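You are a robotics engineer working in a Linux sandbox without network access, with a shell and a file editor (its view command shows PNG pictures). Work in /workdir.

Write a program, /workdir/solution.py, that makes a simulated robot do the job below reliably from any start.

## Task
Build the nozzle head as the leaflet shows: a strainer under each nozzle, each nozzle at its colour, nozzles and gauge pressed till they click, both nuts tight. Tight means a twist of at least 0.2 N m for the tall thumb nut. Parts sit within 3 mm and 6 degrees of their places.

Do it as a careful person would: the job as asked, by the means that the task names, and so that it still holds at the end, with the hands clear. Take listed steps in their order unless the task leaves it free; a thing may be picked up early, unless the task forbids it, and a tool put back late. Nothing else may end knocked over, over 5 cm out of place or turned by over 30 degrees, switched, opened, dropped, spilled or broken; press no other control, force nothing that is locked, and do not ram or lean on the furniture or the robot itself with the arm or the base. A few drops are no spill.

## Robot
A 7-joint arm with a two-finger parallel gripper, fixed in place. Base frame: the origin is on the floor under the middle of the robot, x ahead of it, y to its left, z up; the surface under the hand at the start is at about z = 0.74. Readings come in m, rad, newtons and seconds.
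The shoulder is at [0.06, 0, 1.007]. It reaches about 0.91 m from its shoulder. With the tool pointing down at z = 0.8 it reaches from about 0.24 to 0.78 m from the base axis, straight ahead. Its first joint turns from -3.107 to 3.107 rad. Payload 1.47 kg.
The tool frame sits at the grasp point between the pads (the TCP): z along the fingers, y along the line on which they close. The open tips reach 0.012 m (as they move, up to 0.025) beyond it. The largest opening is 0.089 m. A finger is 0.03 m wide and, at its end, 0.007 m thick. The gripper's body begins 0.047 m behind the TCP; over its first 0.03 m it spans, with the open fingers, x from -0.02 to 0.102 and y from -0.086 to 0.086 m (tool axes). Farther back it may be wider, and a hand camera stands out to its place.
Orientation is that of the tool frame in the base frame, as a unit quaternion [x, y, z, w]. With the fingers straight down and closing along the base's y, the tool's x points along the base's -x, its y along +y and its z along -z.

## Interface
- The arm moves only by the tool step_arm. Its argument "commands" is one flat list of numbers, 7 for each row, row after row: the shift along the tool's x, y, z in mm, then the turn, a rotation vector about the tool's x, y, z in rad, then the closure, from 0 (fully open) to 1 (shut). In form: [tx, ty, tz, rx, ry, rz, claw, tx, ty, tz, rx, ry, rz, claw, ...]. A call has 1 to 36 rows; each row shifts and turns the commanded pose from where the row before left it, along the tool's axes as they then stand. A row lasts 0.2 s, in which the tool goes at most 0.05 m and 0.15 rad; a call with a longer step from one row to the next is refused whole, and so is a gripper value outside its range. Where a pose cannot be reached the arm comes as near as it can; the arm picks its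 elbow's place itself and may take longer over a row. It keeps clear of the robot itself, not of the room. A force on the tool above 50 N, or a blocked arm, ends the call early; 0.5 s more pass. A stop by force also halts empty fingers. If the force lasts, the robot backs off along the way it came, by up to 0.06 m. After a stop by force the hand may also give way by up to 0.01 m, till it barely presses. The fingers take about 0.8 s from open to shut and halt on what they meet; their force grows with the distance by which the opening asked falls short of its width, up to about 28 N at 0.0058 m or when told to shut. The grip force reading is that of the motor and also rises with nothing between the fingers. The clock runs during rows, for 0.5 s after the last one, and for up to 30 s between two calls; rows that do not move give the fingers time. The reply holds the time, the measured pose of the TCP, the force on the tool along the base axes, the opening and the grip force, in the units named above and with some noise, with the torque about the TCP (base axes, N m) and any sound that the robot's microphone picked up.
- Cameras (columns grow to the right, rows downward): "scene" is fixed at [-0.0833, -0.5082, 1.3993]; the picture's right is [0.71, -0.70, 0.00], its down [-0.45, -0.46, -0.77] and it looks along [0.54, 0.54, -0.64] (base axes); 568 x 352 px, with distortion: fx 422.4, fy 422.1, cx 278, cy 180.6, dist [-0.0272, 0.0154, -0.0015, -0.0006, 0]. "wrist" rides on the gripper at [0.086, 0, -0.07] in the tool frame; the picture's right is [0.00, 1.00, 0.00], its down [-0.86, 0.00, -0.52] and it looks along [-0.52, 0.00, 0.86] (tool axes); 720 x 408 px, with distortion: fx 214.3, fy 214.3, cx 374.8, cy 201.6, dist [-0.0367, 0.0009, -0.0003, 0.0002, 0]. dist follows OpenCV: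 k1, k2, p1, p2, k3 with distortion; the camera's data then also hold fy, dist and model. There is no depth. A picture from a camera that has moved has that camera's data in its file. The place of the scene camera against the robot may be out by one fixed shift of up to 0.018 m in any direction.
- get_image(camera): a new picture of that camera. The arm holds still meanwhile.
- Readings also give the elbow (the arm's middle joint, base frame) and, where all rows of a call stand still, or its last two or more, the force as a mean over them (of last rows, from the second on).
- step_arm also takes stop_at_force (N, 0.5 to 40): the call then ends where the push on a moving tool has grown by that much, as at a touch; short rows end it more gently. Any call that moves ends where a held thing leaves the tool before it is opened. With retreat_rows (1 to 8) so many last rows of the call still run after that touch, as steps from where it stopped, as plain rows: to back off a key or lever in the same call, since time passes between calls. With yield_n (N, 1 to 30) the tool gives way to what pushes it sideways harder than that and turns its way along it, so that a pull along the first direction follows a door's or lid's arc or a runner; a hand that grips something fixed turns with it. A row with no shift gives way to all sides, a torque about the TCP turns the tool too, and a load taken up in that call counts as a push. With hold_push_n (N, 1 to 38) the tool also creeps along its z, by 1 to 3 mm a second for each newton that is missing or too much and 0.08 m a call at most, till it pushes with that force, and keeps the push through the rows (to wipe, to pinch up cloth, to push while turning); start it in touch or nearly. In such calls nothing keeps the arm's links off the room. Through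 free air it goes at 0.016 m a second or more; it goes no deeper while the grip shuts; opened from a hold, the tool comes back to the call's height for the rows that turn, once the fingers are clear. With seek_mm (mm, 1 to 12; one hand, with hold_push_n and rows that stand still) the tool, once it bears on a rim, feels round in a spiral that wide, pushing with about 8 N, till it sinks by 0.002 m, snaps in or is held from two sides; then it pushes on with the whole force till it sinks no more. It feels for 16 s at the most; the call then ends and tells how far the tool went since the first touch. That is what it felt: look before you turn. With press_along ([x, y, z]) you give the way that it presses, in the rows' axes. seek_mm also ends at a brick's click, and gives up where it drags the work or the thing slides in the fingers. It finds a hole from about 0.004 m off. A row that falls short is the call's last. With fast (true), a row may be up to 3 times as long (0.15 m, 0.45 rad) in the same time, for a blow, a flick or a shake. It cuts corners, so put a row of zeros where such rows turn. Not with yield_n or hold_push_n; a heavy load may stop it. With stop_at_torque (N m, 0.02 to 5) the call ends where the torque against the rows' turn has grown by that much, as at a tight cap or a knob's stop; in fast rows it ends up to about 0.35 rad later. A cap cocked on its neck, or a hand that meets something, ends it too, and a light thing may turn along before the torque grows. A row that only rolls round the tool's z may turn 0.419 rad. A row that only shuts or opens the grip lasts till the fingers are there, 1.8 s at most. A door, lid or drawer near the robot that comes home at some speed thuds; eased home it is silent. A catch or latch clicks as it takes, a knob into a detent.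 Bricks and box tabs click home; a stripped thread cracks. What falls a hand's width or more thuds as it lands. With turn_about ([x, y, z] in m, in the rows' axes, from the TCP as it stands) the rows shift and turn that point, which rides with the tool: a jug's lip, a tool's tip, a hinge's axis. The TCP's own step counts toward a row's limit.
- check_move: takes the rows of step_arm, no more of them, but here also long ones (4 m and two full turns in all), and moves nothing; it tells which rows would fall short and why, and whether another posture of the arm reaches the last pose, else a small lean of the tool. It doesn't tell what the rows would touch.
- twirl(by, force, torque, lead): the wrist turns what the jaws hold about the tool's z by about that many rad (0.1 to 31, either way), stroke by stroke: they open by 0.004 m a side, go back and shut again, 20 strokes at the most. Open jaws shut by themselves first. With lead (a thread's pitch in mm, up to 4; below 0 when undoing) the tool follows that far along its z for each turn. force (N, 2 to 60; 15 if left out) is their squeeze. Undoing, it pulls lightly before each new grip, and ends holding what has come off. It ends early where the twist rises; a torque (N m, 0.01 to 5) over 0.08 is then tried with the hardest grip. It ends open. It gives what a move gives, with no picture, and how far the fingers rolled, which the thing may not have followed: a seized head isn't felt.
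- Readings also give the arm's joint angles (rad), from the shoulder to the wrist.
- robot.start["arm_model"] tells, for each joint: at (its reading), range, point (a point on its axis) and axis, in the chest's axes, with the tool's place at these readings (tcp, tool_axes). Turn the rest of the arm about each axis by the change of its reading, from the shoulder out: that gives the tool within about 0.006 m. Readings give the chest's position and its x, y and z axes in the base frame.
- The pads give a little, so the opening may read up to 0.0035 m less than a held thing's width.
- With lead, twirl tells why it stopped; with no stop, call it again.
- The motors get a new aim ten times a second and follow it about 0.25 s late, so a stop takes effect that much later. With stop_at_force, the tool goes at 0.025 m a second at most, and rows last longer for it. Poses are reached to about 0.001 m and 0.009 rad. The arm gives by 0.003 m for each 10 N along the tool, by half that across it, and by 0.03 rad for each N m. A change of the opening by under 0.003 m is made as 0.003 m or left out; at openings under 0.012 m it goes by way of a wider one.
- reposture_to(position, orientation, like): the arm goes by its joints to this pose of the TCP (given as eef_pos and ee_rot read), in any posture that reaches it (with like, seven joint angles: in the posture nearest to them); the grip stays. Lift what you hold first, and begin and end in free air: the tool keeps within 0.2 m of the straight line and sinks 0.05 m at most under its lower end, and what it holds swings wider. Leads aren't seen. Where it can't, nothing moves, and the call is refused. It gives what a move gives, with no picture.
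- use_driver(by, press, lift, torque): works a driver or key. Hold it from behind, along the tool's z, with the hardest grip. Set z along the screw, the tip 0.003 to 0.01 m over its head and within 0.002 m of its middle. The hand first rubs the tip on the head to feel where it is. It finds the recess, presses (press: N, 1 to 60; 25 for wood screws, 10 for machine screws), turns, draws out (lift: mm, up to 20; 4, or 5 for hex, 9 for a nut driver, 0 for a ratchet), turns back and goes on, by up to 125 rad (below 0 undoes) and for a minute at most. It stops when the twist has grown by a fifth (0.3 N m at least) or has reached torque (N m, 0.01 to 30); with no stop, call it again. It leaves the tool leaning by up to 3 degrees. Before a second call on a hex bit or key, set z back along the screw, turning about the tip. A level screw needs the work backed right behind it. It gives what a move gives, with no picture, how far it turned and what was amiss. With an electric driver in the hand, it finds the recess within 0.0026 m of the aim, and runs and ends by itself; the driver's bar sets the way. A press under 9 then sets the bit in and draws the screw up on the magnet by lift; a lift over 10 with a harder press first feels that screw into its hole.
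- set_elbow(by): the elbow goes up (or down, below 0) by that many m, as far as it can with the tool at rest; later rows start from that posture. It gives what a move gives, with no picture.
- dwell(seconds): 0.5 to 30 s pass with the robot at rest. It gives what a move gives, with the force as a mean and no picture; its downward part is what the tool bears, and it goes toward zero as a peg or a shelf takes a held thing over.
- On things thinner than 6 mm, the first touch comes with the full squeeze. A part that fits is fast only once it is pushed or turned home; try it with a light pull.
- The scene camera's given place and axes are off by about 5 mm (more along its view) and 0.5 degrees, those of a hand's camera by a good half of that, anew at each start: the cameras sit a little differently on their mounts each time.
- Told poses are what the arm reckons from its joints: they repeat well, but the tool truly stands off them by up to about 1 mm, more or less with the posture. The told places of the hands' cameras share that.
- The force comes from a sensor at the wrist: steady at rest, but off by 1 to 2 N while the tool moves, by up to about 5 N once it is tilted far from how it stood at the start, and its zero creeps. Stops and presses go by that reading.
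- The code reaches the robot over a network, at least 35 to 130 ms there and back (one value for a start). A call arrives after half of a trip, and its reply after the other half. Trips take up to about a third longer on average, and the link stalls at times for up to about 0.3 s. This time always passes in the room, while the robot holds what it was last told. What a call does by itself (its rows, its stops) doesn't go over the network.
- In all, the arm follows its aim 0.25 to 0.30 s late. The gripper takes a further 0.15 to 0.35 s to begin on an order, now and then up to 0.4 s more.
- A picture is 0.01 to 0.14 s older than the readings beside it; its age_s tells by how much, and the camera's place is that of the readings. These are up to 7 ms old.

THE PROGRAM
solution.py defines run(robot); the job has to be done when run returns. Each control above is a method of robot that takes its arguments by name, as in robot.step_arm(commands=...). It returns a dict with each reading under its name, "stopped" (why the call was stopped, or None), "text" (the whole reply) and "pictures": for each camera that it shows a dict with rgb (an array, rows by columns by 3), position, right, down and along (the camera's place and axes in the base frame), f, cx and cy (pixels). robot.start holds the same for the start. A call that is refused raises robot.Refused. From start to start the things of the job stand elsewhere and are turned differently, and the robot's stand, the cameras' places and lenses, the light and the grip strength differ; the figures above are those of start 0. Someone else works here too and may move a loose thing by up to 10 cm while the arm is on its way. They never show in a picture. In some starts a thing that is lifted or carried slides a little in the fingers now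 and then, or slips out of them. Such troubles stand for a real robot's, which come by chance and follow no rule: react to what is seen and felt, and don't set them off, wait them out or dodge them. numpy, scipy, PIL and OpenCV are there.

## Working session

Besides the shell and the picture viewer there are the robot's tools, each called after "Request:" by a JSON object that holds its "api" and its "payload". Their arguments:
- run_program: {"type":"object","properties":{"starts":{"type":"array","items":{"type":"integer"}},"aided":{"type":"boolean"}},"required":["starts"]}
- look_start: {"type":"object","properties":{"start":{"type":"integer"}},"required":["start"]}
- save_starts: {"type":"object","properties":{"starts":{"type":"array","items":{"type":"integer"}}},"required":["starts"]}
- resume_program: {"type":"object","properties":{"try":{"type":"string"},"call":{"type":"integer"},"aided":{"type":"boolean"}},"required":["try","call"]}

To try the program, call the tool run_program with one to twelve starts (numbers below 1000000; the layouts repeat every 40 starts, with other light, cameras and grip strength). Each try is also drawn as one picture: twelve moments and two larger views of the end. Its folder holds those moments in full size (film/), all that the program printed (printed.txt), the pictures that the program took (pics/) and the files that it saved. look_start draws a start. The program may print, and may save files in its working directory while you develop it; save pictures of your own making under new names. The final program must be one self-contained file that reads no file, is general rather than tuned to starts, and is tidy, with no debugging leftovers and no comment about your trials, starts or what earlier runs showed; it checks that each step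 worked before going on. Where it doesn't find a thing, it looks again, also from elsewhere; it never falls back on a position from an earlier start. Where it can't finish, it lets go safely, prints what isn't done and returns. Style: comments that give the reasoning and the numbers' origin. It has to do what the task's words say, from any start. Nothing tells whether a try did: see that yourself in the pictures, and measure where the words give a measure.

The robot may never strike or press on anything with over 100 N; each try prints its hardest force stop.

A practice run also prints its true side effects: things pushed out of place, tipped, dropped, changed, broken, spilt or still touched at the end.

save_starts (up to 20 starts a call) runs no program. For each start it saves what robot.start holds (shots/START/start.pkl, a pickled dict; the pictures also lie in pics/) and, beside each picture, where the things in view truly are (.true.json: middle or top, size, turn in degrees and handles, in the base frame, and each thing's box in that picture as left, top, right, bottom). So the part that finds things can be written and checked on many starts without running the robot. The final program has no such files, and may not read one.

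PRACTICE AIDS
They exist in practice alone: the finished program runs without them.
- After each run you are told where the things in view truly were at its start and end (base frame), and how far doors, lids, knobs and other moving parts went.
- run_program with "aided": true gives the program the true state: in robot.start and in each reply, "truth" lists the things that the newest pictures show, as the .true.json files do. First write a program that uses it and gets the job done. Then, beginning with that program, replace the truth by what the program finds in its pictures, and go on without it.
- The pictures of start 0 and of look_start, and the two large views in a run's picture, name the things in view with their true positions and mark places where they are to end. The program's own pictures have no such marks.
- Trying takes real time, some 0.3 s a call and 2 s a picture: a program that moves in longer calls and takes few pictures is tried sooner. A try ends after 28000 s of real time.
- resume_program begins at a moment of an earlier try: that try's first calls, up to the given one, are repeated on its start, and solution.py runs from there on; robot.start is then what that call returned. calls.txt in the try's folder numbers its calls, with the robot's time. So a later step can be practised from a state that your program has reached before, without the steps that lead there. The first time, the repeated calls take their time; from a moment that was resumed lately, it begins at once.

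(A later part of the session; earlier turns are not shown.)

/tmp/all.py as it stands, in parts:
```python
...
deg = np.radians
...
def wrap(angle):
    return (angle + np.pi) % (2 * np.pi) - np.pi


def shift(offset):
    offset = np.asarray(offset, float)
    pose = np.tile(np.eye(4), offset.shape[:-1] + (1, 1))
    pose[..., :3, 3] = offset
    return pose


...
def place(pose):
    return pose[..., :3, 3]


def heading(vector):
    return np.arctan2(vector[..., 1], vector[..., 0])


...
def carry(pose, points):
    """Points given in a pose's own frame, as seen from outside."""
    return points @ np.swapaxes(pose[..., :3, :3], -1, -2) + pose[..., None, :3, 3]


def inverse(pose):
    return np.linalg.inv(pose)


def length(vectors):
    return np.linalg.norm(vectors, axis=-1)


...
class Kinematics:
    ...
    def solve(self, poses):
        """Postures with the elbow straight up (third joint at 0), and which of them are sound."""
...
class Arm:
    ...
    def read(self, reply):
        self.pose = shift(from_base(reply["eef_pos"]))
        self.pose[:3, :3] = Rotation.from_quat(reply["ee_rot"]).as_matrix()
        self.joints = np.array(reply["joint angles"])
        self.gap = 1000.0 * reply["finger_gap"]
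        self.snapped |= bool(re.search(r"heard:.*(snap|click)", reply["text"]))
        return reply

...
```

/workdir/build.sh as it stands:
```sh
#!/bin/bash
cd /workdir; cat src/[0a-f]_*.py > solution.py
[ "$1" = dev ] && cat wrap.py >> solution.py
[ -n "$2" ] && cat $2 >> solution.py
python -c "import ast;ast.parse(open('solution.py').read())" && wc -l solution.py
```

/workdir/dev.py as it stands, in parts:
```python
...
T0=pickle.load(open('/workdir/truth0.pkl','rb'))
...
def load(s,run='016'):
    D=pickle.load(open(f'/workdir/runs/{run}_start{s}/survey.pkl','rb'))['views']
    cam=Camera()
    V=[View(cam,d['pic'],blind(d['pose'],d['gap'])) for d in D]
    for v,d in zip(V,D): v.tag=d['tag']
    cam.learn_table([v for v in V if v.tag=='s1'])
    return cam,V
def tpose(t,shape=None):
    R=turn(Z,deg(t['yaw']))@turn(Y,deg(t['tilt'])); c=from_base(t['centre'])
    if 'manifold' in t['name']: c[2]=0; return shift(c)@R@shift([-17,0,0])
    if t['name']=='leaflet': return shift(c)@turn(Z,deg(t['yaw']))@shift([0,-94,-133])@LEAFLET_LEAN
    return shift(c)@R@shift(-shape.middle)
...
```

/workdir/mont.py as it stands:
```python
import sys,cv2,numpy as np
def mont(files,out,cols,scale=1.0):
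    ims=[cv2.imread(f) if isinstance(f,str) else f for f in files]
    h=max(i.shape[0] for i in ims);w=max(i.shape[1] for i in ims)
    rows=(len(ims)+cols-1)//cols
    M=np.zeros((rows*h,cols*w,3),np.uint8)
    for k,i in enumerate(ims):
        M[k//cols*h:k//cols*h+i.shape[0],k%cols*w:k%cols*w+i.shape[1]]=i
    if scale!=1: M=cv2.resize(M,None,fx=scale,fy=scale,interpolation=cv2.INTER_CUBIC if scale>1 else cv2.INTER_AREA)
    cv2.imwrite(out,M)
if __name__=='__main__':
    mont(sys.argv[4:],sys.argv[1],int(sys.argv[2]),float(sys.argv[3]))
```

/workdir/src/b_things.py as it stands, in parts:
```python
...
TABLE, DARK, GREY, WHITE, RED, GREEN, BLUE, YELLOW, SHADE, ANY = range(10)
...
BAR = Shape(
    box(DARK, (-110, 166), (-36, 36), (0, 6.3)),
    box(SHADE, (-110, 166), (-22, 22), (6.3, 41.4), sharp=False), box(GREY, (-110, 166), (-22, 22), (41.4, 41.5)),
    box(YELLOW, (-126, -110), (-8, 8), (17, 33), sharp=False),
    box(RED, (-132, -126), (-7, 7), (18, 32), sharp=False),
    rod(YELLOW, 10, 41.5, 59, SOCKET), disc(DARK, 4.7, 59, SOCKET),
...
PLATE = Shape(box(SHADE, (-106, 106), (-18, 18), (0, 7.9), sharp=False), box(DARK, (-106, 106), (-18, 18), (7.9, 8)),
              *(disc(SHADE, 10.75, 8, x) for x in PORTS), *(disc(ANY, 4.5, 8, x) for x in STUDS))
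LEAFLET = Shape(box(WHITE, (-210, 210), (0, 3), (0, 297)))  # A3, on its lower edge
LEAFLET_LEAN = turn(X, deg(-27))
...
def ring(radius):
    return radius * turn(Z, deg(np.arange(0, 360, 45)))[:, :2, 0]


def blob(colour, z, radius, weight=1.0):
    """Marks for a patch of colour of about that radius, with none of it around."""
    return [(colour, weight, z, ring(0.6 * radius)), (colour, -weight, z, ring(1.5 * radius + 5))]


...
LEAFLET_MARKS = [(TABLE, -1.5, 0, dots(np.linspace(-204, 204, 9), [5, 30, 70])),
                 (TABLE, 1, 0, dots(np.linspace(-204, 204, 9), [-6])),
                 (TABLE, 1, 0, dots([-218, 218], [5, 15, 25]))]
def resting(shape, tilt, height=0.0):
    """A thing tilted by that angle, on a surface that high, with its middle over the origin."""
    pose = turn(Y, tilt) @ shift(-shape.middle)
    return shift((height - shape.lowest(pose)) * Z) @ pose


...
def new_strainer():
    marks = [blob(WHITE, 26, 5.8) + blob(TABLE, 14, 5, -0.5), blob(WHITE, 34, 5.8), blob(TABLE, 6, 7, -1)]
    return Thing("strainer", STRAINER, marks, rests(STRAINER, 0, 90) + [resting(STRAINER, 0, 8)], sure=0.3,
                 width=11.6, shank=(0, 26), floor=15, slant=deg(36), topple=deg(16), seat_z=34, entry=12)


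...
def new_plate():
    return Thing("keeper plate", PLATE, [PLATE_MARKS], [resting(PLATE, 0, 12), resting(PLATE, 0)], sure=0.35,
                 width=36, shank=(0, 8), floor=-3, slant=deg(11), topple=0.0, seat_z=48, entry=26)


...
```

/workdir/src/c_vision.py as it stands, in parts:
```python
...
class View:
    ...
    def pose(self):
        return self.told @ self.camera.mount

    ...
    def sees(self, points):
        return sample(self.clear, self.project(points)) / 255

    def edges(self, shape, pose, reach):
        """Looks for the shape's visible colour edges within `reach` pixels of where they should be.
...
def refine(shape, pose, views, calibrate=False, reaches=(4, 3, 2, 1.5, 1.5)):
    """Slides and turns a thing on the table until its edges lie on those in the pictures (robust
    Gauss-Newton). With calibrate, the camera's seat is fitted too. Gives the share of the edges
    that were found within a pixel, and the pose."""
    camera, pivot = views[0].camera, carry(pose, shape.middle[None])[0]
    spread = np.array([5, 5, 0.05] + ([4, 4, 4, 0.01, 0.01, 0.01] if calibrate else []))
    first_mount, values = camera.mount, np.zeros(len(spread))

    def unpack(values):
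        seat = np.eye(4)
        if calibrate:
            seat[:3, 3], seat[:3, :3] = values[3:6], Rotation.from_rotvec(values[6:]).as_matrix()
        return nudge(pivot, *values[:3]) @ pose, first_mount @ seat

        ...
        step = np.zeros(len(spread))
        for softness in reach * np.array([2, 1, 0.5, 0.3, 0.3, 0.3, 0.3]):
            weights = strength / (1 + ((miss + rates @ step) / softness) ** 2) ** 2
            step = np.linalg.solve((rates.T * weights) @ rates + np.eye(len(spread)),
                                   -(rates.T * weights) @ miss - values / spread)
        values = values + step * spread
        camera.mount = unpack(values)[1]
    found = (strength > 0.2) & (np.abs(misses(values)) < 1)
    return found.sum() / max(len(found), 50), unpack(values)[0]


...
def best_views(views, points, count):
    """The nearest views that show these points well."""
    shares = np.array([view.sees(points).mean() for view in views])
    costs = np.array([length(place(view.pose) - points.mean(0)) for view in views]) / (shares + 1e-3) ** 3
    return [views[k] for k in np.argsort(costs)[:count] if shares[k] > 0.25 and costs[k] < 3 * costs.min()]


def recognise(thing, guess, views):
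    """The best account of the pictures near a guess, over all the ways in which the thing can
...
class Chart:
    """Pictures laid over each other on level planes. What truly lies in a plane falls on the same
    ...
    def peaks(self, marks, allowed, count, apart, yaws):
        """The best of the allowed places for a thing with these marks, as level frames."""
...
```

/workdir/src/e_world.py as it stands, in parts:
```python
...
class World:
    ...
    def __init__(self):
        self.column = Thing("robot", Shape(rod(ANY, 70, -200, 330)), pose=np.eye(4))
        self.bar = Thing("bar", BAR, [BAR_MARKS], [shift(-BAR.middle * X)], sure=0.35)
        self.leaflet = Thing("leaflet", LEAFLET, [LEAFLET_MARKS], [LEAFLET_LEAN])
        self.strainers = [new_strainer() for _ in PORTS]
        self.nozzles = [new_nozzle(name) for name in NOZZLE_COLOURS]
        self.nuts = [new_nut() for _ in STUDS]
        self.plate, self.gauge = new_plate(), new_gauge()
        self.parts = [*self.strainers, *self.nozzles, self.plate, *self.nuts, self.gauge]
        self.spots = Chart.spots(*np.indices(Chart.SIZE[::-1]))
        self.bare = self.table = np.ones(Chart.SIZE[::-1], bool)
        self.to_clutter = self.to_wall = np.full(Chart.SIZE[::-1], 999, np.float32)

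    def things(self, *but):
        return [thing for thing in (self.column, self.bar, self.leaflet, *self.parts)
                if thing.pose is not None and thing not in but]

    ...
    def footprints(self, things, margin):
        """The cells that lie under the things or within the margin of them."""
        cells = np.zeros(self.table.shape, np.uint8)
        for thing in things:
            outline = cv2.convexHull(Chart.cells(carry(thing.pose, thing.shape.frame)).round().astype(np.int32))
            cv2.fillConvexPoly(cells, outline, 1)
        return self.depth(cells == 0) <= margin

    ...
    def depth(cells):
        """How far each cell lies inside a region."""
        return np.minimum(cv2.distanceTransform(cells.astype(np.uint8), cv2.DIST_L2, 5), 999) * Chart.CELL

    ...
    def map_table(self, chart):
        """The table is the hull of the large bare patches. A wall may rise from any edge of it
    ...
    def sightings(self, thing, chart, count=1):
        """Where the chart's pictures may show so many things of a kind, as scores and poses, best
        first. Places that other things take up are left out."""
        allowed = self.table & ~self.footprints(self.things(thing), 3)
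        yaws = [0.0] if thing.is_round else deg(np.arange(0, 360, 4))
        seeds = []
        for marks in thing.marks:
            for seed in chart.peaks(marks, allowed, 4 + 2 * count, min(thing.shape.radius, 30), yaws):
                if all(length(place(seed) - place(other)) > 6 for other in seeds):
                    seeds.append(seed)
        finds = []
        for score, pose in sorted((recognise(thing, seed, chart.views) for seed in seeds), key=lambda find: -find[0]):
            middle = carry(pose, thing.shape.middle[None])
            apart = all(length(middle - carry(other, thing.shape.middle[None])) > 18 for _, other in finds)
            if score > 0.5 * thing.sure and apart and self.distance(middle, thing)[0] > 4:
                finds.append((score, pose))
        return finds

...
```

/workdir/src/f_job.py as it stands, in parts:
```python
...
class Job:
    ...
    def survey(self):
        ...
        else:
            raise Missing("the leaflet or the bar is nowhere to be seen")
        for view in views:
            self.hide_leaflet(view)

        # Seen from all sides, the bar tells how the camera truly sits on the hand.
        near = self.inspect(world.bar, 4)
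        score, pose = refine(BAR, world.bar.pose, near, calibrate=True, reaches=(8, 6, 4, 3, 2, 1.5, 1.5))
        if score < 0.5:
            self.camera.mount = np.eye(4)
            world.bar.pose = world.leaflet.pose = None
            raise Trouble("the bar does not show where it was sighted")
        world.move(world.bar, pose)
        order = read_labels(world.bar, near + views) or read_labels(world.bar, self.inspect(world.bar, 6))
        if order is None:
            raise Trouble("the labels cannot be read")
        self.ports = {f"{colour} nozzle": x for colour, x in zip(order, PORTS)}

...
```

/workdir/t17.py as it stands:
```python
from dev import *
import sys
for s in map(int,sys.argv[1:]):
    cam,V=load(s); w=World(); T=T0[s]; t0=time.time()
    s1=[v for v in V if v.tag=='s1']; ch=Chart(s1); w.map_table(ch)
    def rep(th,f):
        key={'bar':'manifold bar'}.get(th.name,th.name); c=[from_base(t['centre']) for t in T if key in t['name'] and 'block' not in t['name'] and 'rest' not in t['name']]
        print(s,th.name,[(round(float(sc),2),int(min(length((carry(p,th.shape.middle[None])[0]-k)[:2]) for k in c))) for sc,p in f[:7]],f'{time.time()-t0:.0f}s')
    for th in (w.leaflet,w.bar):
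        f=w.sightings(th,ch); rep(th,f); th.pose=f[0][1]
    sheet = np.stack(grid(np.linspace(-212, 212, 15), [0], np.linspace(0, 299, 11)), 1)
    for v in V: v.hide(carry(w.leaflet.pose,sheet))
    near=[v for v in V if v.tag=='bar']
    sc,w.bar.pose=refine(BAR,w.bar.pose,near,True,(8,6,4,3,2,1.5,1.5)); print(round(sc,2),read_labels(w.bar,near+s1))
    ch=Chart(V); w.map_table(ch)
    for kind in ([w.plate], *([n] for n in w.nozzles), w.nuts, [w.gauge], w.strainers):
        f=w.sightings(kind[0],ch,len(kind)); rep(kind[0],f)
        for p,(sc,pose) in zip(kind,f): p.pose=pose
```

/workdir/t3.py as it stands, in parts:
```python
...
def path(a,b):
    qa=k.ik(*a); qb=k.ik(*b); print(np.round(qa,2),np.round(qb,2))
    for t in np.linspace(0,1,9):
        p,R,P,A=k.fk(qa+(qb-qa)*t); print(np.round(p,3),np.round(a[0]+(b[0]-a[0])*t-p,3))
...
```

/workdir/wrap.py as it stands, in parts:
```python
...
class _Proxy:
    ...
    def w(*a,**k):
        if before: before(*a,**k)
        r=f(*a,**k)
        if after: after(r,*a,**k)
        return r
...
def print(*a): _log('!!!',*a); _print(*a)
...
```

View /workdir/v/a.png

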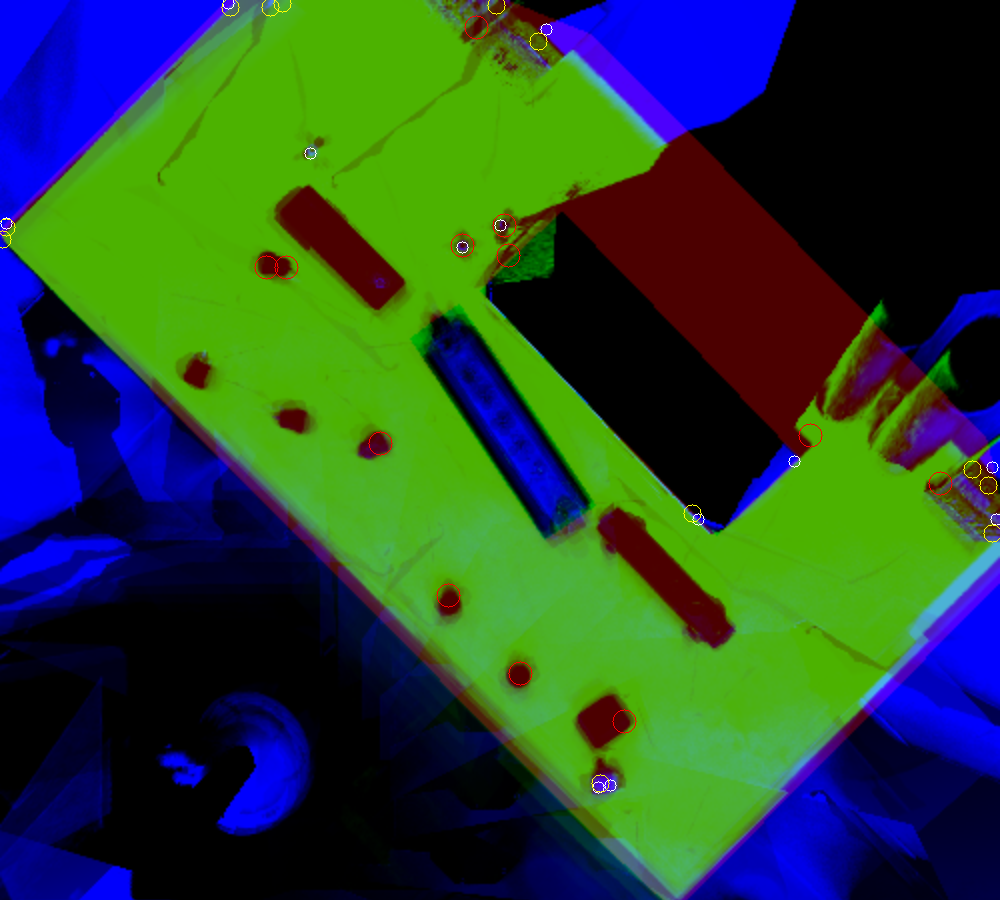

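```bash
cd /workdir; python - <<'E'
p='/workdir/src/b_things.py'; s=open(p).read()
s=s.replace("marks = [blob(WHITE, 26, 5.8) + blob(TABLE, 14, 5, -0.5), blob(WHITE, 34, 5.8), blob(TABLE, 6, 7, -1)]","marks = [blob(WHITE, 26, 5.8) + blob(TABLE, 14, 5, -0.5),                   # standing on the table\n             blob(WHITE, 34, 5.8) + [(DARK, 0.4, 16, ring(16))],                # in its block\n             blob(TABLE, 6, 7, -1)]                                             # lying")
open(p,'w').write(s)
p='/workdir/src/e_world.py'; s=open(p).read()
s=s.replace("allowed = self.table & ~self.footprints(self.things(thing), 3)","allowed = (self.depth(self.table) > 10) & (length(self.spots) < 880) & ~self.footprints(self.things(thing), 3)")
open(p,'w').write(s)
E
cat > t20.py <<'E'
from dev import *
for s in (19,20,26,35):
    cam,V=load(s); w=World(); T=T0[s]; L=tpose([t for t in T if t['name']=='leaflet'][0])
    s1=[v for v in V if v.tag=='s1']; ch=Chart(s1); w.map_table(ch)
    for g in ch.peaks(LEAFLET_MARKS,w.table,5,30,deg(np.arange(0,360,4))):
        P=g@LEAFLET_LEAN; o=f'{s} off {place(inverse(L@inverse(LEAFLET_LEAN))@g)[:2].round()} {np.degrees(wrap(heading(g[:3,0])-heading(L[:3,0]))):.0f}'
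        sh=np.array([v.sees(carry(P,LEAFLET.frame)).mean() for v in s1])
        for vs in (best_views(s1,carry(P,LEAFLET.frame),3),[v for v,k in zip(s1,sh) if k>0.2]):
            if not vs: continue
            sc,Q=refine(LEAFLET,P,vs,reaches=(8,6,4,3,2,1.5)); n=sum(len(v.edges(LEAFLET,Q,1.5)[0]) for v in vs)
            o+=f' | {len(vs)} views {sc:.2f} n{n} off {place(inverse(L@inverse(LEAFLET_LEAN))@Q)[:2].round()}'
        print(o)
E
python t20.py
```

```text
19 off [ 4. -9.] 4 | 1 views 0.77 n169 off [2. 1.] | 3 views 0.84 n405 off [2. 1.]
19 off [-82.   0.] -8 | 2 views 0.54 n351 off [-80.   1.] | 4 views 0.58 n601 off [-80.   2.]
19 off [ 34. -11.] 4 | 1 views 0.46 n222 off [18.  1.] | 4 views 0.86 n513 off [2. 1.]
19 off [-132.    1.] -8 | 1 views 0.67 n134 off [-128.    2.] | 3 views 0.53 n431 off [-127.    2.]
19 off [565. -37.] -88 | 2 views 0.08 n313 off [566. -32.] | 3 views 0.05 n445 off [566. -32.]
20 off [ 2. -7.] 2 | 3 views 0.71 n431 off [ 3. -1.]
20 off [ -47. -137.] -10 | 3 views 0.16 n534 off [ -56. -128.] | 6 views 0.39 n971 off [ -48. -123.]
20 off [-125.  -44.] 170 | 2 views 0.34 n181 off [-136.  -45.] | 5 views 0.18 n626 off [-133.  -46.]
20 off [-40. -11.] -6 | 1 views 0.48 n219 off [-38.  -2.] | 2 views 0.65 n329 off [-39.  -1.]
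20 off [ -11. -143.] -10 | 2 views 0.11 n432 off [ -12. -140.] | 5 views 0.41 n865 off [  -8. -129.]
26 off [-7. -2.] 0 | 3 views 0.82 n482 off [-5. -2.] | 4 views 0.75 n632 off [-5. -1.]
26 off [-69. -12.] -8 | 2 views 0.10 n300 off [-73.  -5.] | 4 views 0.10 n600 off [-71. -13.]
26 off [ 21. -14.] 4 | 3 views 0.78 n479 off [-1. -2.] | 5 views 0.73 n721 off [-2. -1.]
26 off [-39. -16.] -4 | 2 views 0.52 n347 off [-39.  -2.] | 4 views 0.56 n684 off [-39.  -1.]
26 off [-257.   72.] -28 | 1 views 0.16 n226 off [-259.   74.] | 2 views 0.14 n265 off [-258.   73.]
35 off [-4. -1.] 0 | 3 views 0.81 n530 off [-0.  1.] | 5 views 0.63 n811 off [-1.  1.]
35 off [-337.   98.] -36 | 1 views 0.61 n234 off [-338.  109.] | 2 views 0.41 n343 off [-338.  109.]
35 off [589. -60.] -88 | 1 views 0.03 n144 off [579. -50.] | 3 views 0.01 n476 off [580. -61.]
35 off [-307.   84.] -32 | 1 views 0.13 n237 off [-308.   89.] | 2 views 0.10 n343 off [-305.   89.]
35 off [584.  65.] -88 | 2 views 0.02 n299 off [579.  69.] | 3 views 0.01 n434 off [578.  67.]
```

```bash
cd /workdir; python - <<'E'
p='/workdir/src/c_vision.py'; s=open(p).read()
s=s.replace('''    return found.sum() / max(len(found), 50), unpack(values)[0]''','''    moves = rates[:, :3]
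    # The 250 stands for about ten more edges that were not found, so that a few prove nothing.
    shares = np.linalg.eigvals(np.linalg.solve(moves.T @ moves + 250 * np.eye(3), (moves.T * found) @ moves))
    return shares.real.min(), unpack(values)[0]''')
s=s.replace('''Gives the share of the edges
    that were found within a pixel, and the pose."""''','''Gives a score and the pose.
    The score is the share of the edges that were found within a pixel, taken in the direction in
    which it is least: a long thing that is slid along itself still matches most of its edges."""''')
open(p,'w').write(s)
E
python t20.py | cut -c1-120;  (python t17.py 19 20 > /tmp/a.txt 2>&1 & python t17.py 26 35 > /tmp/b.txt 2>&1; wait); cat /tmp/a.txt /tmp/b.txt | grep -v -e nut -e nozzle
```

```text
19 off [ 4. -9.] 4 | 1 views 0.53 n169 off [2. 1.] | 3 views 0.56 n405 off [2. 1.]
19 off [-82.   0.] -8 | 2 views 0.05 n351 off [-80.   1.] | 4 views 0.06 n601 off [-80.   2.]
19 off [ 34. -11.] 4 | 1 views 0.04 n222 off [18.  1.] | 4 views 0.46 n513 off [2. 1.]
19 off [-132.    1.] -8 | 1 views 0.04 n134 off [-128.    2.] | 3 views 0.05 n431 off [-127.    2.]
19 off [565. -37.] -88 | 2 views 0.00 n313 off [566. -32.] | 3 views 0.00 n445 off [566. -32.]
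20 off [ 2. -7.] 2 | 3 views 0.71 n431 off [ 3. -1.]
20 off [ -47. -137.] -10 | 3 views 0.05 n534 off [ -56. -128.] | 6 views 0.07 n971 off [ -48. -123.]
20 off [-125.  -44.] 170 | 2 views 0.04 n181 off [-136.  -45.] | 5 views 0.01 n626 off [-133.  -46.]
20 off [-40. -11.] -6 | 1 views 0.12 n219 off [-38.  -2.] | 2 views 0.11 n329 off [-39.  -1.]
20 off [ -11. -143.] -10 | 2 views 0.03 n432 off [ -12. -140.] | 5 views 0.10 n865 off [  -8. -129.]
26 off [-7. -2.] 0 | 3 views 0.47 n482 off [-5. -2.] | 4 views 0.46 n632 off [-5. -1.]
26 off [-69. -12.] -8 | 2 views 0.01 n300 off [-73.  -5.] | 4 views 0.04 n600 off [-71. -13.]
26 off [ 21. -14.] 4 | 3 views 0.33 n479 off [-1. -2.] | 5 views 0.30 n721 off [-2. -1.]
26 off [-39. -16.] -4 | 2 views 0.08 n347 off [-39.  -2.] | 4 views 0.11 n684 off [-39.  -1.]
26 off [-257.   72.] -28 | 1 views 0.05 n226 off [-259.   74.] | 2 views 0.05 n265 off [-258.   73.]
35 off [-4. -1.] 0 | 3 views 0.30 n530 off [-0.  1.] | 5 views 0.26 n811 off [-1.  1.]
35 off [-337.   98.] -36 | 1 views 0.01 n234 off [-338.  109.] | 2 views 0.00 n343 off [-338.  109.]
35 off [589. -60.] -88 | 1 views 0.00 n144 off [579. -50.] | 3 views 0.00 n476 off [580. -61.]
35 off [-307.   84.] -32 | 1 views 0.02 n237 off [-308.   89.] | 2 views 0.02 n343 off [-305.   89.]
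35 off [584.  65.] -88 | 2 views -0.00 n299 off [579.  69.] | 3 views 0.00 n434 off [578.  67.]
19 leaflet [(0.53, 24)] 1s
19 bar [(0.56, 1)] 3s
0.51 ['green', 'red', 'blue', 'yellow']
19 keeper plate [(0.23, 2)] 6s
19 gauge [(0.68, 1), (0.53, 447), (0.42, 429), (0.31, 549), (0.3, 447), (0.29, 279), (0.28, 530)] 20s
19 strainer [(0.49, 0), (0.44, 0), (0.44, 0), (0.3, 0), (0.21, 121), (0.17, 306), (0.17, 89)] 31s
20 leaflet [] 1s
Traceback (most recent call last):
  File "/workdir/t17.py", line 10, in <module>
    f=w.sightings(th,ch); rep(th,f); th.pose=f[0][1]
                                             ~^^^
IndexError: list index out of range
26 leaflet [(0.47, 27)] 1s
26 bar [(0.31, 2), (0.18, 26)] 3s
0.68 ['green', 'red', 'blue', 'yellow']
26 keeper plate [(0.74, 0), (0.4, 35), (0.34, 36)] 6s
26 gauge [(0.71, 8), (0.57, 481), (0.36, 569), (0.32, 566), (0.31, 536), (0.3, 539), (0.3, 434)] 20s
26 strainer [(0.59, 1), (0.57, 1), (0.54, 2), (0.41, 1), (0.17, 762), (0.17, 760), (0.16, 564)] 29s
35 leaflet [(0.3, 24)] 1s
35 bar [(0.36, 2)] 3s
0.82 ['green', 'red', 'blue', 'yellow']
35 keeper plate [(0.47, 0), (0.31, 35)] 5s
35 gauge [(0.61, 3), (0.47, 445), (0.37, 577), (0.33, 556)] 17s
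35 strainer [(0.52, 0), (0.48, 1), (0.42, 1), (0.41, 1), (0.23, 795), (0.23, 841), (0.22, 817)] 26s
```

```bash
cd /workdir; cat > t21.py <<'E'
from dev import *
s=20
cam,V=load(s); w=World(); T=T0[s]; L=tpose([t for t in T if t['name']=='leaflet'][0])
s1=[v for v in V if v.tag=='s1']; ch=Chart(s1); w.map_table(ch); th=w.leaflet
allowed = (w.depth(w.table) > 10) & (length(w.spots) < 880) & ~w.footprints(w.things(th), 3)
for g in ch.peaks(LEAFLET_MARKS,allowed,6,30,deg(np.arange(0,360,4))):
    P=g@LEAFLET_LEAN
    print(place(inverse(L@inverse(LEAFLET_LEAN))@g)[:2].round(), recognise(th,g,s1)[0], [round(float(v.sees(carry(P,LEAFLET.frame)).mean()),2) for v in s1])
E
python t21.py; python t20.py | grep ^20
```

```text
[ 2. -7.] 0.0 [0.0, 0.0, 0.11, 0.22, 0.22, 0.22, 0.11, 0.0, 0.0, 0.0, 0.0]
[ -47. -137.] 0.052152481992852245 [0.0, 0.11, 0.33, 0.33, 0.44, 0.24, 0.22, 0.11, 0.11, 0.19, 0.22]
[-125.  -44.] 0.044717510388320315 [0.0, 0.22, 0.33, 0.44, 0.33, 0.22, 0.11, 0.07, 0.0, 0.0, 0.0]
[-40. -11.] 0.12427108040457216 [0.0, 0.0, 0.15, 0.22, 0.33, 0.11, 0.11, 0.0, 0.0, 0.0, 0.0]
[ -11. -143.] 0.03486920017186838 [0.0, 0.11, 0.33, 0.33, 0.56, 0.33, 0.22, 0.11, 0.11, 0.17, 0.11]
[-79.  -8.] 0.07526607657431117 [0.0, 0.11, 0.22, 0.33, 0.38, 0.11, 0.11, 0.0, 0.0, 0.0, 0.0]
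20 off [ 2. -7.] 2 | 3 views 0.71 n431 off [ 3. -1.]
20 off [ -47. -137.] -10 | 3 views 0.05 n534 off [ -56. -128.] | 6 views 0.07 n971 off [ -48. -123.]
20 off [-125.  -44.] 170 | 2 views 0.04 n181 off [-136.  -45.] | 5 views 0.01 n626 off [-133.  -46.]
20 off [-40. -11.] -6 | 1 views 0.12 n219 off [-38.  -2.] | 2 views 0.11 n329 off [-39.  -1.]
20 off [ -11. -143.] -10 | 2 views 0.03 n432 off [ -12. -140.] | 5 views 0.10 n865 off [  -8. -129.]
```

```bash
cd /workdir; python - <<'E'
p='/workdir/src/c_vision.py'; s=open(p).read()
s=s.replace("if shares[k] > 0.25 and costs[k] < 3 * costs.min()]","if shares[k] > 0.1 and costs[k] < 4 * costs.min()]")
open(p,'w').write(s)
p='/workdir/src/e_world.py'; s=open(p).read()
s=s.replace("[shift(-BAR.middle * X)], sure=0.35)","[shift(-BAR.middle * X)], sure=0.3)").replace("[LEAFLET_LEAN])","[LEAFLET_LEAN], sure=0.35)")
open(p,'w').write(s)
p='/workdir/src/b_things.py'; s=open(p).read()
s=s.replace("resting(PLATE, 0)], sure=0.35","resting(PLATE, 0)], sure=0.25")
open(p,'w').write(s)
p='/workdir/src/f_job.py'; s=open(p).read()
s=s.replace("        if score < 0.5:\n","        if score < world.bar.sure:\n")
open(p,'w').write(s)
E
python t17.py 20; ./build.sh dev
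```

```text
20 leaflet [(0.71, 26)] 1s
20 bar [(0.62, 4)] 3s
0.82 ['green', 'red', 'blue', 'yellow']
20 keeper plate [(0.66, 0), (0.34, 35), (0.32, 36)] 5s
20 red nozzle [(0.72, 0)] 6s
20 green nozzle [(0.76, 0)] 6s
20 blue nozzle [(0.74, 1)] 7s
20 yellow nozzle [(0.71, 0), (0.44, 437), (0.43, 556), (0.26, 711), (0.26, 305)] 9s
20 thumb nut [(0.82, 0), (0.81, 0), (0.34, 153)] 13s
20 gauge [(0.46, 457), (0.4, 9), (0.36, 373), (0.34, 395), (0.31, 381), (0.27, 423), (0.27, 355)] 17s
20 strainer [(0.48, 1), (0.45, 0), (0.34, 1), (0.31, 1), (0.18, 629), (0.17, 28), (0.17, 24)] 26s
1583 solution.py
```

Request:
{"api": "run_program", "payload": {"starts": [0], "aided": true}}

```text
start 0: the program ran to its end; ended at 1208 s after 503 calls; force stops 0; side effects: none; picture: runs/018_start0/film.png
truly, at the start (base frame, m): manifold bar middle [0.42, -0.01, 0.776], turned -14.0 degrees; thimble strainer middle [0.425, 0.373, 0.753], turned -113.0 degrees; thimble strainer middle [0.615, 0.36, 0.753], turned 51.0 degrees; thimble strainer middle [0.456, 0.175, 0.753], turned 3.0 degrees; thimble strainer middle [0.594, 0.171, 0.761], turned -66.0 degrees; keeper plate middle [0.563, -0.22, 0.756], turned -114.0 degrees; green nozzle middle [0.325, 0.359, 0.751], turned 93.0 degrees; red nozzle middle [0.336, 0.447, 0.751], turned 160.0 degrees; blue nozzle middle [0.382, 0.12, 0.751], turned 0.0 degrees; yellow nozzle middle [0.365, 0.264, 0.751], turned -140.0 degrees; tall thumb nut middle [0.365, -0.16, 0.753], turned -152.0 degrees; tall thumb nut middle [0.443, -0.157, 0.753], turned -121.0 degrees; test gauge middle [0.309, -0.301, 0.76], turned -141.0 degrees; strainer block middle [0.568, 0.229, 0.748], turned -66.0 degrees; leaflet middle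 [0.782, 0.063, 0.873], turned -90.0 degrees
truly, at the end (base frame, m): manifold bar middle [0.418, -0.01, 0.776], turned -14.0 degrees; keeper plate middle [0.4, -0.006, 0.792], turned -14.0 degrees; green nozzle middle [0.349, 0.007, 0.803], turned 36.0 degrees; red nozzle middle [0.384, -0.002, 0.803], turned 47.0 degrees; blue nozzle middle [0.419, -0.01, 0.803], turned 112.0 degrees; yellow nozzle middle [0.453, -0.019, 0.803], turned -106.0 degrees; tall thumb nut middle [0.492, -0.029, 0.809], turned -60.0 degrees; tall thumb nut middle [0.31, 0.017, 0.809], turned 20.0 degrees; test gauge middle [0.543, -0.041, 0.806], turned -121.0 degrees; keeper plate rest middle [0.563, -0.22, 0.746], turned -114.0 degrees; gauge block middle [0.415, -0.31, 0.751], turned -90.0 degrees; strainer block middle [0.568, 0.229, 0.748], turned -66.0 degrees; leaflet middle [0.782, 0.063, 0.873], turned -90.0 degrees
Trying again: a move was cut short.
Trying again: the fingers missed the thumb nut.
Trying again: the gauge does not go into its socket.
The nozzle head is built.
calls 503 sim 1208 real 2512 cpu 86
```

```bash
cd /workdir; cut -c1-210 runs/018_start0/log.txt | grep -v "follow bar" | head -150
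```

```text
[ 22    21s] sightings leaflet [(0.65, 701, 63, 132)]
[ 22    21s] sightings bar [(0.39, 364, -9, 36), (0.2, 401, -18, 36)]
[ 32    39s] calib 0.68 [ 3.9  1.1 -2. ]
[ 32    39s] labels ['green', 'red', 'blue', 'yellow']
[ 48    55s] sightings keeper plate [(0.62, 503, -219, 16)]
[ 48    55s] sightings red nozzle [(0.67, 276, 448, 11)]
[ 48    55s] sightings green nozzle [(0.73, 265, 359, 11)]
[ 48    55s] sightings blue nozzle [(0.73, 322, 119, 11)]
[ 48    55s] sightings yellow nozzle [(0.74, 304, 264, 11), (0.45, 303, -170, 11), (0.41, 377, -150, 11)]
[ 48    55s] sightings thumb nut [(0.83, 382, -157, 13), (0.75, 304, -160, 13), (0.29, 218, 27, 13)]
[ 48    55s] sightings gauge [(0.74, 248, -301, 20), (0.4, 807, -371, 20), (0.39, 809, -270, 20), (0.32, 603, -561, 20), (0.31, 220, 643, 20), (0.3, 738, -141, 16), (0.28, 625, -551, 20)]
[ 48    55s] sightings strainer [(0.56, 396, 176, 13), (0.55, 555, 360, 13), (0.43, 534, 172, 21), (0.42, 365, 373, 13), (0.21, 519, 148, 6), (0.18, 454, 291, 6), (0.18, 382, -326, 6)]
[ 48    55s] ===== strainer -54.0
[ 52    84s] recognise strainer 0.53 at [396. 176.  13.] tilt 0 err [-0.2  0.5  0. ] ttilt 0
[ 52    84s] plan_fitting 3.0 (0, 0)
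[ 55    88s]   follow strainer 0.59 moved [ 0.  -0.2  0. ] at [396. 175.  13.] tilt 0 err [-0.2  0.2  0. ] ttilt 0
[ 63   101s]   touch above 0.8
[ 63   101s]   after seek above 0.8
[ 63   101s]   let go
[ 66   105s]   follow strainer 0.36 moved [0. 0. 0.] at [291.   8.  47.] tilt 0 err [ 0.  -0.3  0. ] ttilt 0
[ 66   105s] ===== strainer -18.0
[ 71   112s] recognise strainer 0.58 at [555. 360.  13.] tilt 0 err [ 0.  -0.5  0. ] ttilt 0
[ 71   112s] plan_fitting 3.0 (0, 0)
[ 74   115s]   follow strainer 0.58 moved [0.2 0.  0. ] at [555. 360.  13.] tilt 0 err [ 0.2 -0.5  0. ] ttilt 0
[ 83   130s]     step_arm {'stop_at_force': 3} | stopped in row 7: the force on the tool changed by as much as was asked; the commanded pose now lies on the row's line, as far along as the tool got [] z 86.6 ga
[ 83   130s]   touch above 12.0
[ 84   133s]     step_arm {'hold_push_n': 6, 'seek_mm': 4} | stopped in row 3: it sank and bears again, or is held from two sides; the commanded pose is now the measured one [] z 74.4 gap 11.6 F [0. 0. 1.] 
[ 84   133s]   after seek above -0.2
[ 84   133s]   let go
[ 87   136s]   follow strainer 0.37 moved [-1.  0.  0.] at [325.  -1.  47.] tilt 0 err [-0.9 -0.1  0. ] ttilt 0
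[ 87   136s] ===== strainer 18.0
[ 92   142s] recognise strainer 0.35 at [533. 171.  21.] tilt 0 err [-0.8  0.   0. ] ttilt 0
[ 92   142s] plan_fitting 3.2 (0, 0)
[ 95   145s]   follow strainer 0.39 moved [ 0.8 -0.5  0. ] at [534. 170.  21.] tilt 0 err [ 0.  -0.5  0. ] ttilt 0
[100   154s]     reposture_to {} | the held thing left the tool; the commanded pose is now the measured one [] z 140.1 gap 0.0 F [ 3. -2.  1.] 
[100   154s] !!! Trying again: a move was cut short.
[100   154s] recover
[102   156s] ===== strainer 18.0
[107   161s] recognise strainer 0.04 at [426.  16.   6.] tilt 90 err [-41.4 -50.8  -0.2] ttilt 90 dyaw -15.8
[107   161s] sightings strainer [(0.59, 467, 67, 6), (0.19, 198, -184, 6), (0.16, 523, -96, 6), (0.15, 374, -284, 6), (0.15, 510, -46, 21)]
[111   170s] recognise strainer 0.52 at [467.  67.   6.] tilt 90 err [-0.2  0.  -0.2] ttilt 90 dyaw 88.7
[111   170s] plan_fitting inf None
[111   170s] plan_staging 5.4 (32, -53)
[114   175s]   follow strainer 0.55 moved [-1.  0.  0.] at [466.  67.   6.] tilt 90 err [-1.2  0.  -0.2] ttilt 90 dyaw 87.7
[122   191s]   let go
[124   194s] ===== strainer 18.0
[130   200s] recognise strainer 0.58 at [460.  92.  13.] tilt 0 err [-0.6 -0.1  0. ] ttilt 0
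[130   200s] plan_fitting 3.0 (0, 0)
[133   204s]   follow strainer 0.57 moved [0.  0.2 0. ] at [460.  92.  13.] tilt 0 err [-0.6  0.2  0. ] ttilt 0
[141   216s]     step_arm {'stop_at_force': 3} | stopped in row 7: the force on the tool changed by as much as was asked; the commanded pose now lies on the row's line, as far along as the tool got [] z 87.2 ga
[141   216s]   touch above 12.6
[142   220s]     step_arm {'hold_push_n': 6, 'seek_mm': 4} | stopped in row 3: it sank and bears again, or is held from two sides; the commanded pose is now the measured one [] z 74.6 gap 12.0 F [-0.  0.  1.] 
[142   220s]   after seek above -0.0
[142   220s]   let go
[145   223s]   follow strainer 0.36 moved [0. 0. 0.] at [361. -10.  47.] tilt 0 err [0.3 0.2 0. ] ttilt 0
[145   223s] ===== strainer 54.0
[149   227s] recognise strainer 0.41 at [365. 373.  13.] tilt 0 err [-0.2  0.   0. ] ttilt 0
[149   227s] plan_fitting 3.0 (0, 0)
[152   231s]   follow strainer 0.45 moved [0.5 0.2 0. ] at [365. 373.  13.] tilt 0 err [0.2 0.2 0. ] ttilt 0
[160   245s]     step_arm {'stop_at_force': 3} | stopped in row 12: the force on the tool changed by as much as was asked; the commanded pose now lies on the row's line, as far along as the tool got [] z 74.6 g
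[160   245s]   touch above -0.0
[160   245s]   after seek above -0.0
[160   245s]   let go
[163   248s]   follow strainer 0.36 moved [0.  0.5 0. ] at [396. -18.  47.] tilt 0 err [0.3 0.9 0. ] ttilt 0
[163   248s] ===== red nozzle -18.0
[168   254s] recognise red nozzle 0.71 at [277. 448.  11.] tilt 97 err [0.7 0.5 0.1] ttilt 98 dyaw 0.9
[168   254s] plan_fitting inf None
[168   254s] plan_staging 4.0 (-58, 31)
[173   263s]   follow red nozzle 0.71 moved [-1.  0.  0.] at [276. 448.  11.] tilt 97 err [-0.3  0.5  0.1] ttilt 98 dyaw 0.9
[182   279s]     step_arm {'stop_at_force': 3} | stopped in row 6: the force on the tool changed by as much as was asked; the commanded pose now lies on the row's line, as far along as the tool got [] z 35.7 ga
[182   279s]   let go
[184   282s] ===== red nozzle -18.0
[188   286s] recognise red nozzle 0.53 at [303. 468.  21.] tilt 0 err [ 0.6 -0.1 -0.5] ttilt 0
[188   286s] plan_fitting 1.8 (0, 0)
[191   289s]   follow red nozzle 0.47 moved [-0.2 -0.5  0. ] at [302. 467.  21.] tilt 0 err [ 0.4 -0.6 -0.5] ttilt 0
[202   304s] recognise bar 0.57 at [361.  -9.  36.] tilt 0 err [1.3 1.  0.5] ttilt 0 dyaw -0.2
[205   311s]     step_arm {'stop_at_force': 3} | stopped in row 13: the force on the tool changed by as much as was asked; the commanded pose now lies on the row's line, as far along as the tool got [] z 80.4 g
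[205   311s]   touch above 6.5
[205   311s]   after seek above 6.5
[206   315s]     step_arm {'hold_push_n': 28} | None ['heard: snap'] z 73.0 gap 20.0 F [-13.  -5.  28.] 
[206   315s]   let go
[209   318s]   follow red nozzle 0.52 moved [0.5 0.  0. ] at [327.  -1.  63.] tilt 0 err [-0.3  0.4 -0.2] ttilt 0
[209   318s] ===== green nozzle -54.0
[215   326s] recognise green nozzle 0.73 at [264. 359.  11.] tilt 97 err [-0.8 -0.3  0.1] ttilt 98 dyaw -0.4
[215   326s] plan_fitting inf None
[215   326s] plan_staging 3.8 (20, -58)
[218   333s]   follow green nozzle 0.63 moved [0.8 0.  0. ] at [265. 359.  11.] tilt 97 err [ 0.  -0.3  0.1] ttilt 98 dyaw 0.1
[226   348s]     step_arm {'stop_at_force': 3} | stopped in row 6: the force on the tool changed by as much as was asked; the commanded pose now lies on the row's line, as far along as the tool got [] z 35.0 ga
[226   348s]   let go
[228   350s] ===== green nozzle -54.0
[235   358s] recognise green nozzle 0.62 at [287. 385.  21.] tilt 0 err [ 0.2  0.1 -0.5] ttilt 0
[235   358s] plan_fitting 1.8 (0, 0)
[238   361s]   follow green nozzle 0.60 moved [ 0.  -0.2  0. ] at [287. 385.  21.] tilt 0 err [ 0.2 -0.1 -0.5] ttilt 0
[250   377s] recognise bar 0.59 at [361.  -9.  36.] tilt 0 err [0.3 1.  0.5] ttilt 0 dyaw -0.3
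[253   384s]     step_arm {'stop_at_force': 3} | stopped in row 13: the force on the tool changed by as much as was asked; the commanded pose now lies on the row's line, as far along as the tool got [] z 81.0 g
[253   384s]   touch above 7.1
[254   391s]     step_arm {'hold_push_n': 6, 'seek_mm': 4} | stopped in row 3: it sank and bears again, or is held from two sides; the commanded pose is now the measured one [] z 78.6 gap 20.0 F [-1. -3.  2.] 
[254   391s]   after seek above 4.7
[255   395s]     step_arm {'hold_push_n': 28} | None ['heard: snap'] z 73.2 gap 20.0 F [-14.  -3.  28.] 
[255   395s]   let go
[258   398s]   follow green nozzle 0.59 moved [0.  0.2 0. ] at [291.   7.  63.] tilt 0 err [-0.8  0.9 -0.2] ttilt 0
[258   398s] ===== blue nozzle 18.0
[264   405s] recognise blue nozzle 0.71 at [321. 120.  11.] tilt 97 err [-0.5  0.5  0.1] ttilt 98 dyaw 1.9
[264   405s] plan_fitting inf None
[264   405s] plan_staging 4.0 (20, -58)
[267   410s]   follow blue nozzle 0.74 moved [-1.8 -1.   0. ] at [320. 119.  11.] tilt 97 err [-2.3 -0.5  0.1] ttilt 98 dyaw -1.7
[275   426s]     step_arm {'stop_at_force': 3} | stopped in row 6: the force on the tool changed by as much as was asked; the commanded pose now lies on the row's line, as far along as the tool got [] z 37.5 ga
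[275   426s]   let go
[277   429s] ===== blue nozzle 18.0
[283   436s] recognise blue nozzle 0.61 at [294. 160.  21.] tilt 0 err [ 0.2 -0.1 -0.5] ttilt 0
[283   436s] plan_fitting 1.8 (0, 0)
[286   439s]   follow blue nozzle 0.61 moved [-1.   0.5  0. ] at [293. 160.  21.] tilt 0 err [-0.8  0.4 -0.5] ttilt 0
[294   454s]     step_arm {'stop_at_force': 3} | stopped in row 13: the force on the tool changed by as much as was asked; the commanded pose now lies on the row's line, as far along as the tool got [] z 80.3 g
[294   454s]   touch above 6.4
[294   454s]   after seek above 6.4
[295   458s]     step_arm {'hold_push_n': 28} | None ['heard: snap'] z 72.9 gap 20.0 F [-15.   3.  28.] 
[295   458s]   let go
[298   461s]   follow blue nozzle 0.62 moved [-0.2  0.2  0. ] at [361. -11.  63.] tilt 0 err [-0.8  0.2 -0.2] ttilt 0
[298   461s] ===== yellow nozzle 54.0
[303   468s] recognise yellow nozzle 0.77 at [304. 264.  11.] tilt 97 err [-0.5  0.2  0.1] ttilt 98 dyaw 0.4
[303   468s] plan_fitting inf None
[303   468s] plan_staging 7.9 (0, 0)
[306   474s]   follow yellow nozzle 0.80 moved [-0.2 -0.5  0. ] at [304. 264.  11.] tilt 97 err [-0.8 -0.3  0.1] ttilt 98 dyaw 0.9
[314   488s]     step_arm {'stop_at_force': 3} | stopped in row 6: the force on the tool changed by as much as was asked; the commanded pose now lies on the row's line, as far along as the tool got [] z 31.9 ga
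[314   488s]   let go
[316   491s] ===== yellow nozzle 54.0
[320   495s] recognise yellow nozzle 0.70 at [323. 275.  11.] tilt 97 err [-0.1 -0.2  0.1] ttilt 99 dyaw -78.8
[320   495s] plan_fitting inf None
[320   495s] plan_staging 3.8 (-58, 31)
[324   504s]   follow yellow nozzle 0.71 moved [1. 0. 0.] at [324. 275.  11.] tilt 97 err [ 0.9 -0.2  0.1] ttilt 99 dyaw -78.8
[332   519s]   let go
[334   522s] ===== yellow nozzle 54.0
[338   526s] recognise yellow nozzle 0.62 at [300. 293.  21.] tilt 0 err [-0.6  0.7 -0.5] ttilt 0
[338   526s] plan_fitting 1.8 (0, 0)
[341   529s]   follow yellow nozzle 0.63 moved [0.8 0.  0. ] at [301. 293.  21.] tilt 0 err [ 0.2  0.7 -0.5] ttilt 0
[351   543s] recognise bar 0.72 at [361. -11.  36.] tilt 0 err [0.3 0.4 0.5] ttilt 0 dyaw 0.2
[354   551s]     step_arm {'stop_at_force': 3} | stopped in row 14: the force on the tool changed by as much as was asked; the commanded pose now lies on the row's line, as far along as the tool got [] z 78.9 g
[354   551s]   touch above 5.0
[354   551s]   after seek above 5.0
[355   554s]     step_arm {'hold_push_n': 28} | None ['heard: snap'] z 73.1 gap 20.0 F [-15.  -1.  29.] 
[355   554s]   let go
[358   558s]   follow yellow nozzle 0.53 moved [-0.5  0.2  0. ] at [396. -19.  63.] tilt 0 err [-0.9  0.  -0.2] ttilt 0
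[358   558s] ===== keeper plate 0.0
[363   564s] recognise keeper plate 0.69 at [ 503. -221.   16.] tilt 0 err [-0.3 -0.6  0. ] ttilt 0 dyaw 180.0
[363   564s] plan_fitting 3.1 (0, 0)
[366   567s]   follow keeper plate 0.49 moved [-0.3  0.5  0. ] at [ 502. -220.   16.] tilt 0 err [-0.6 -0.   0. ] ttilt 0 dyaw -179.9
[378   583s] recognise bar 0.55 at [359. -11.  36.] tilt 0 err [-1.5  0.3  0.5] ttilt 0 dyaw -0.0
[382   593s]     step_arm {'stop_at_force': 3} | stopped in row 17: the force on the tool changed by as much as was asked; the commanded pose now lies on the row's line, as far along as the tool got [] z 76.5 g
[382   593s]   touch above 5.7
[383   600s]     step_arm {'hold_push_n': 6, 'seek_mm': 4} | stopped in row 3: it sank and bears again, or is held from two sides; the commanded pose is now the measured one [] z 75.3 gap 36.0 F [-0. -0.  0.] 
```

```bash
cd /workdir; ls -la --time-style=full-iso runs/016_start*/printed.txt | awk '{print $7,$9}'; python - <<'E'
import os,glob,collections,numpy as np
L=[l.split() for l in open('/workdir/runs/018_start0/calls.txt') if l[0].isdigit()]
t=0; D=collections.defaultdict(list)
for l in L:
    D[l[3]].append(float(l[1])-t); t=float(l[1])
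for k,v in D.items(): print(k,len(v),round(sum(v)),round(np.mean(v),2))
f=sorted(glob.glob('/workdir/runs/018_start0/pics/*wrist.png')); print([int(os.path.getmtime(x)-os.path.getmtime(f[0])) for x in f][::6])
E
nproc; uptime
```

```text
17:26:00.635054133 runs/016_start1/printed.txt
17:26:21.383053201 runs/016_start17/printed.txt
17:27:55.167048990 runs/016_start19/printed.txt
17:27:47.539049332 runs/016_start20/printed.txt
17:27:32.175050022 runs/016_start26/printed.txt
17:25:36.287055227 runs/016_start28/printed.txt
17:27:12.275050916 runs/016_start35/printed.txt
17:25:56.755054307 runs/016_start36/printed.txt
17:27:02.463051357 runs/016_start39/printed.txt
17:25:36.667055210 runs/016_start6/printed.txt
reposture_to 170 352 2.07
get_image 122 7 0.06
step_arm 204 432 2.12
twirl 7 416 59.46
[0, 0, 0, 0, 0, 0, 0, 0, 0, 0, 0, 0, 0, 0, 0, 0, 0, 0, 0, 0, 0]
2
 18:49:36 up  2:57,  0 users,  load average: 0.00, 0.00, 0.04
```

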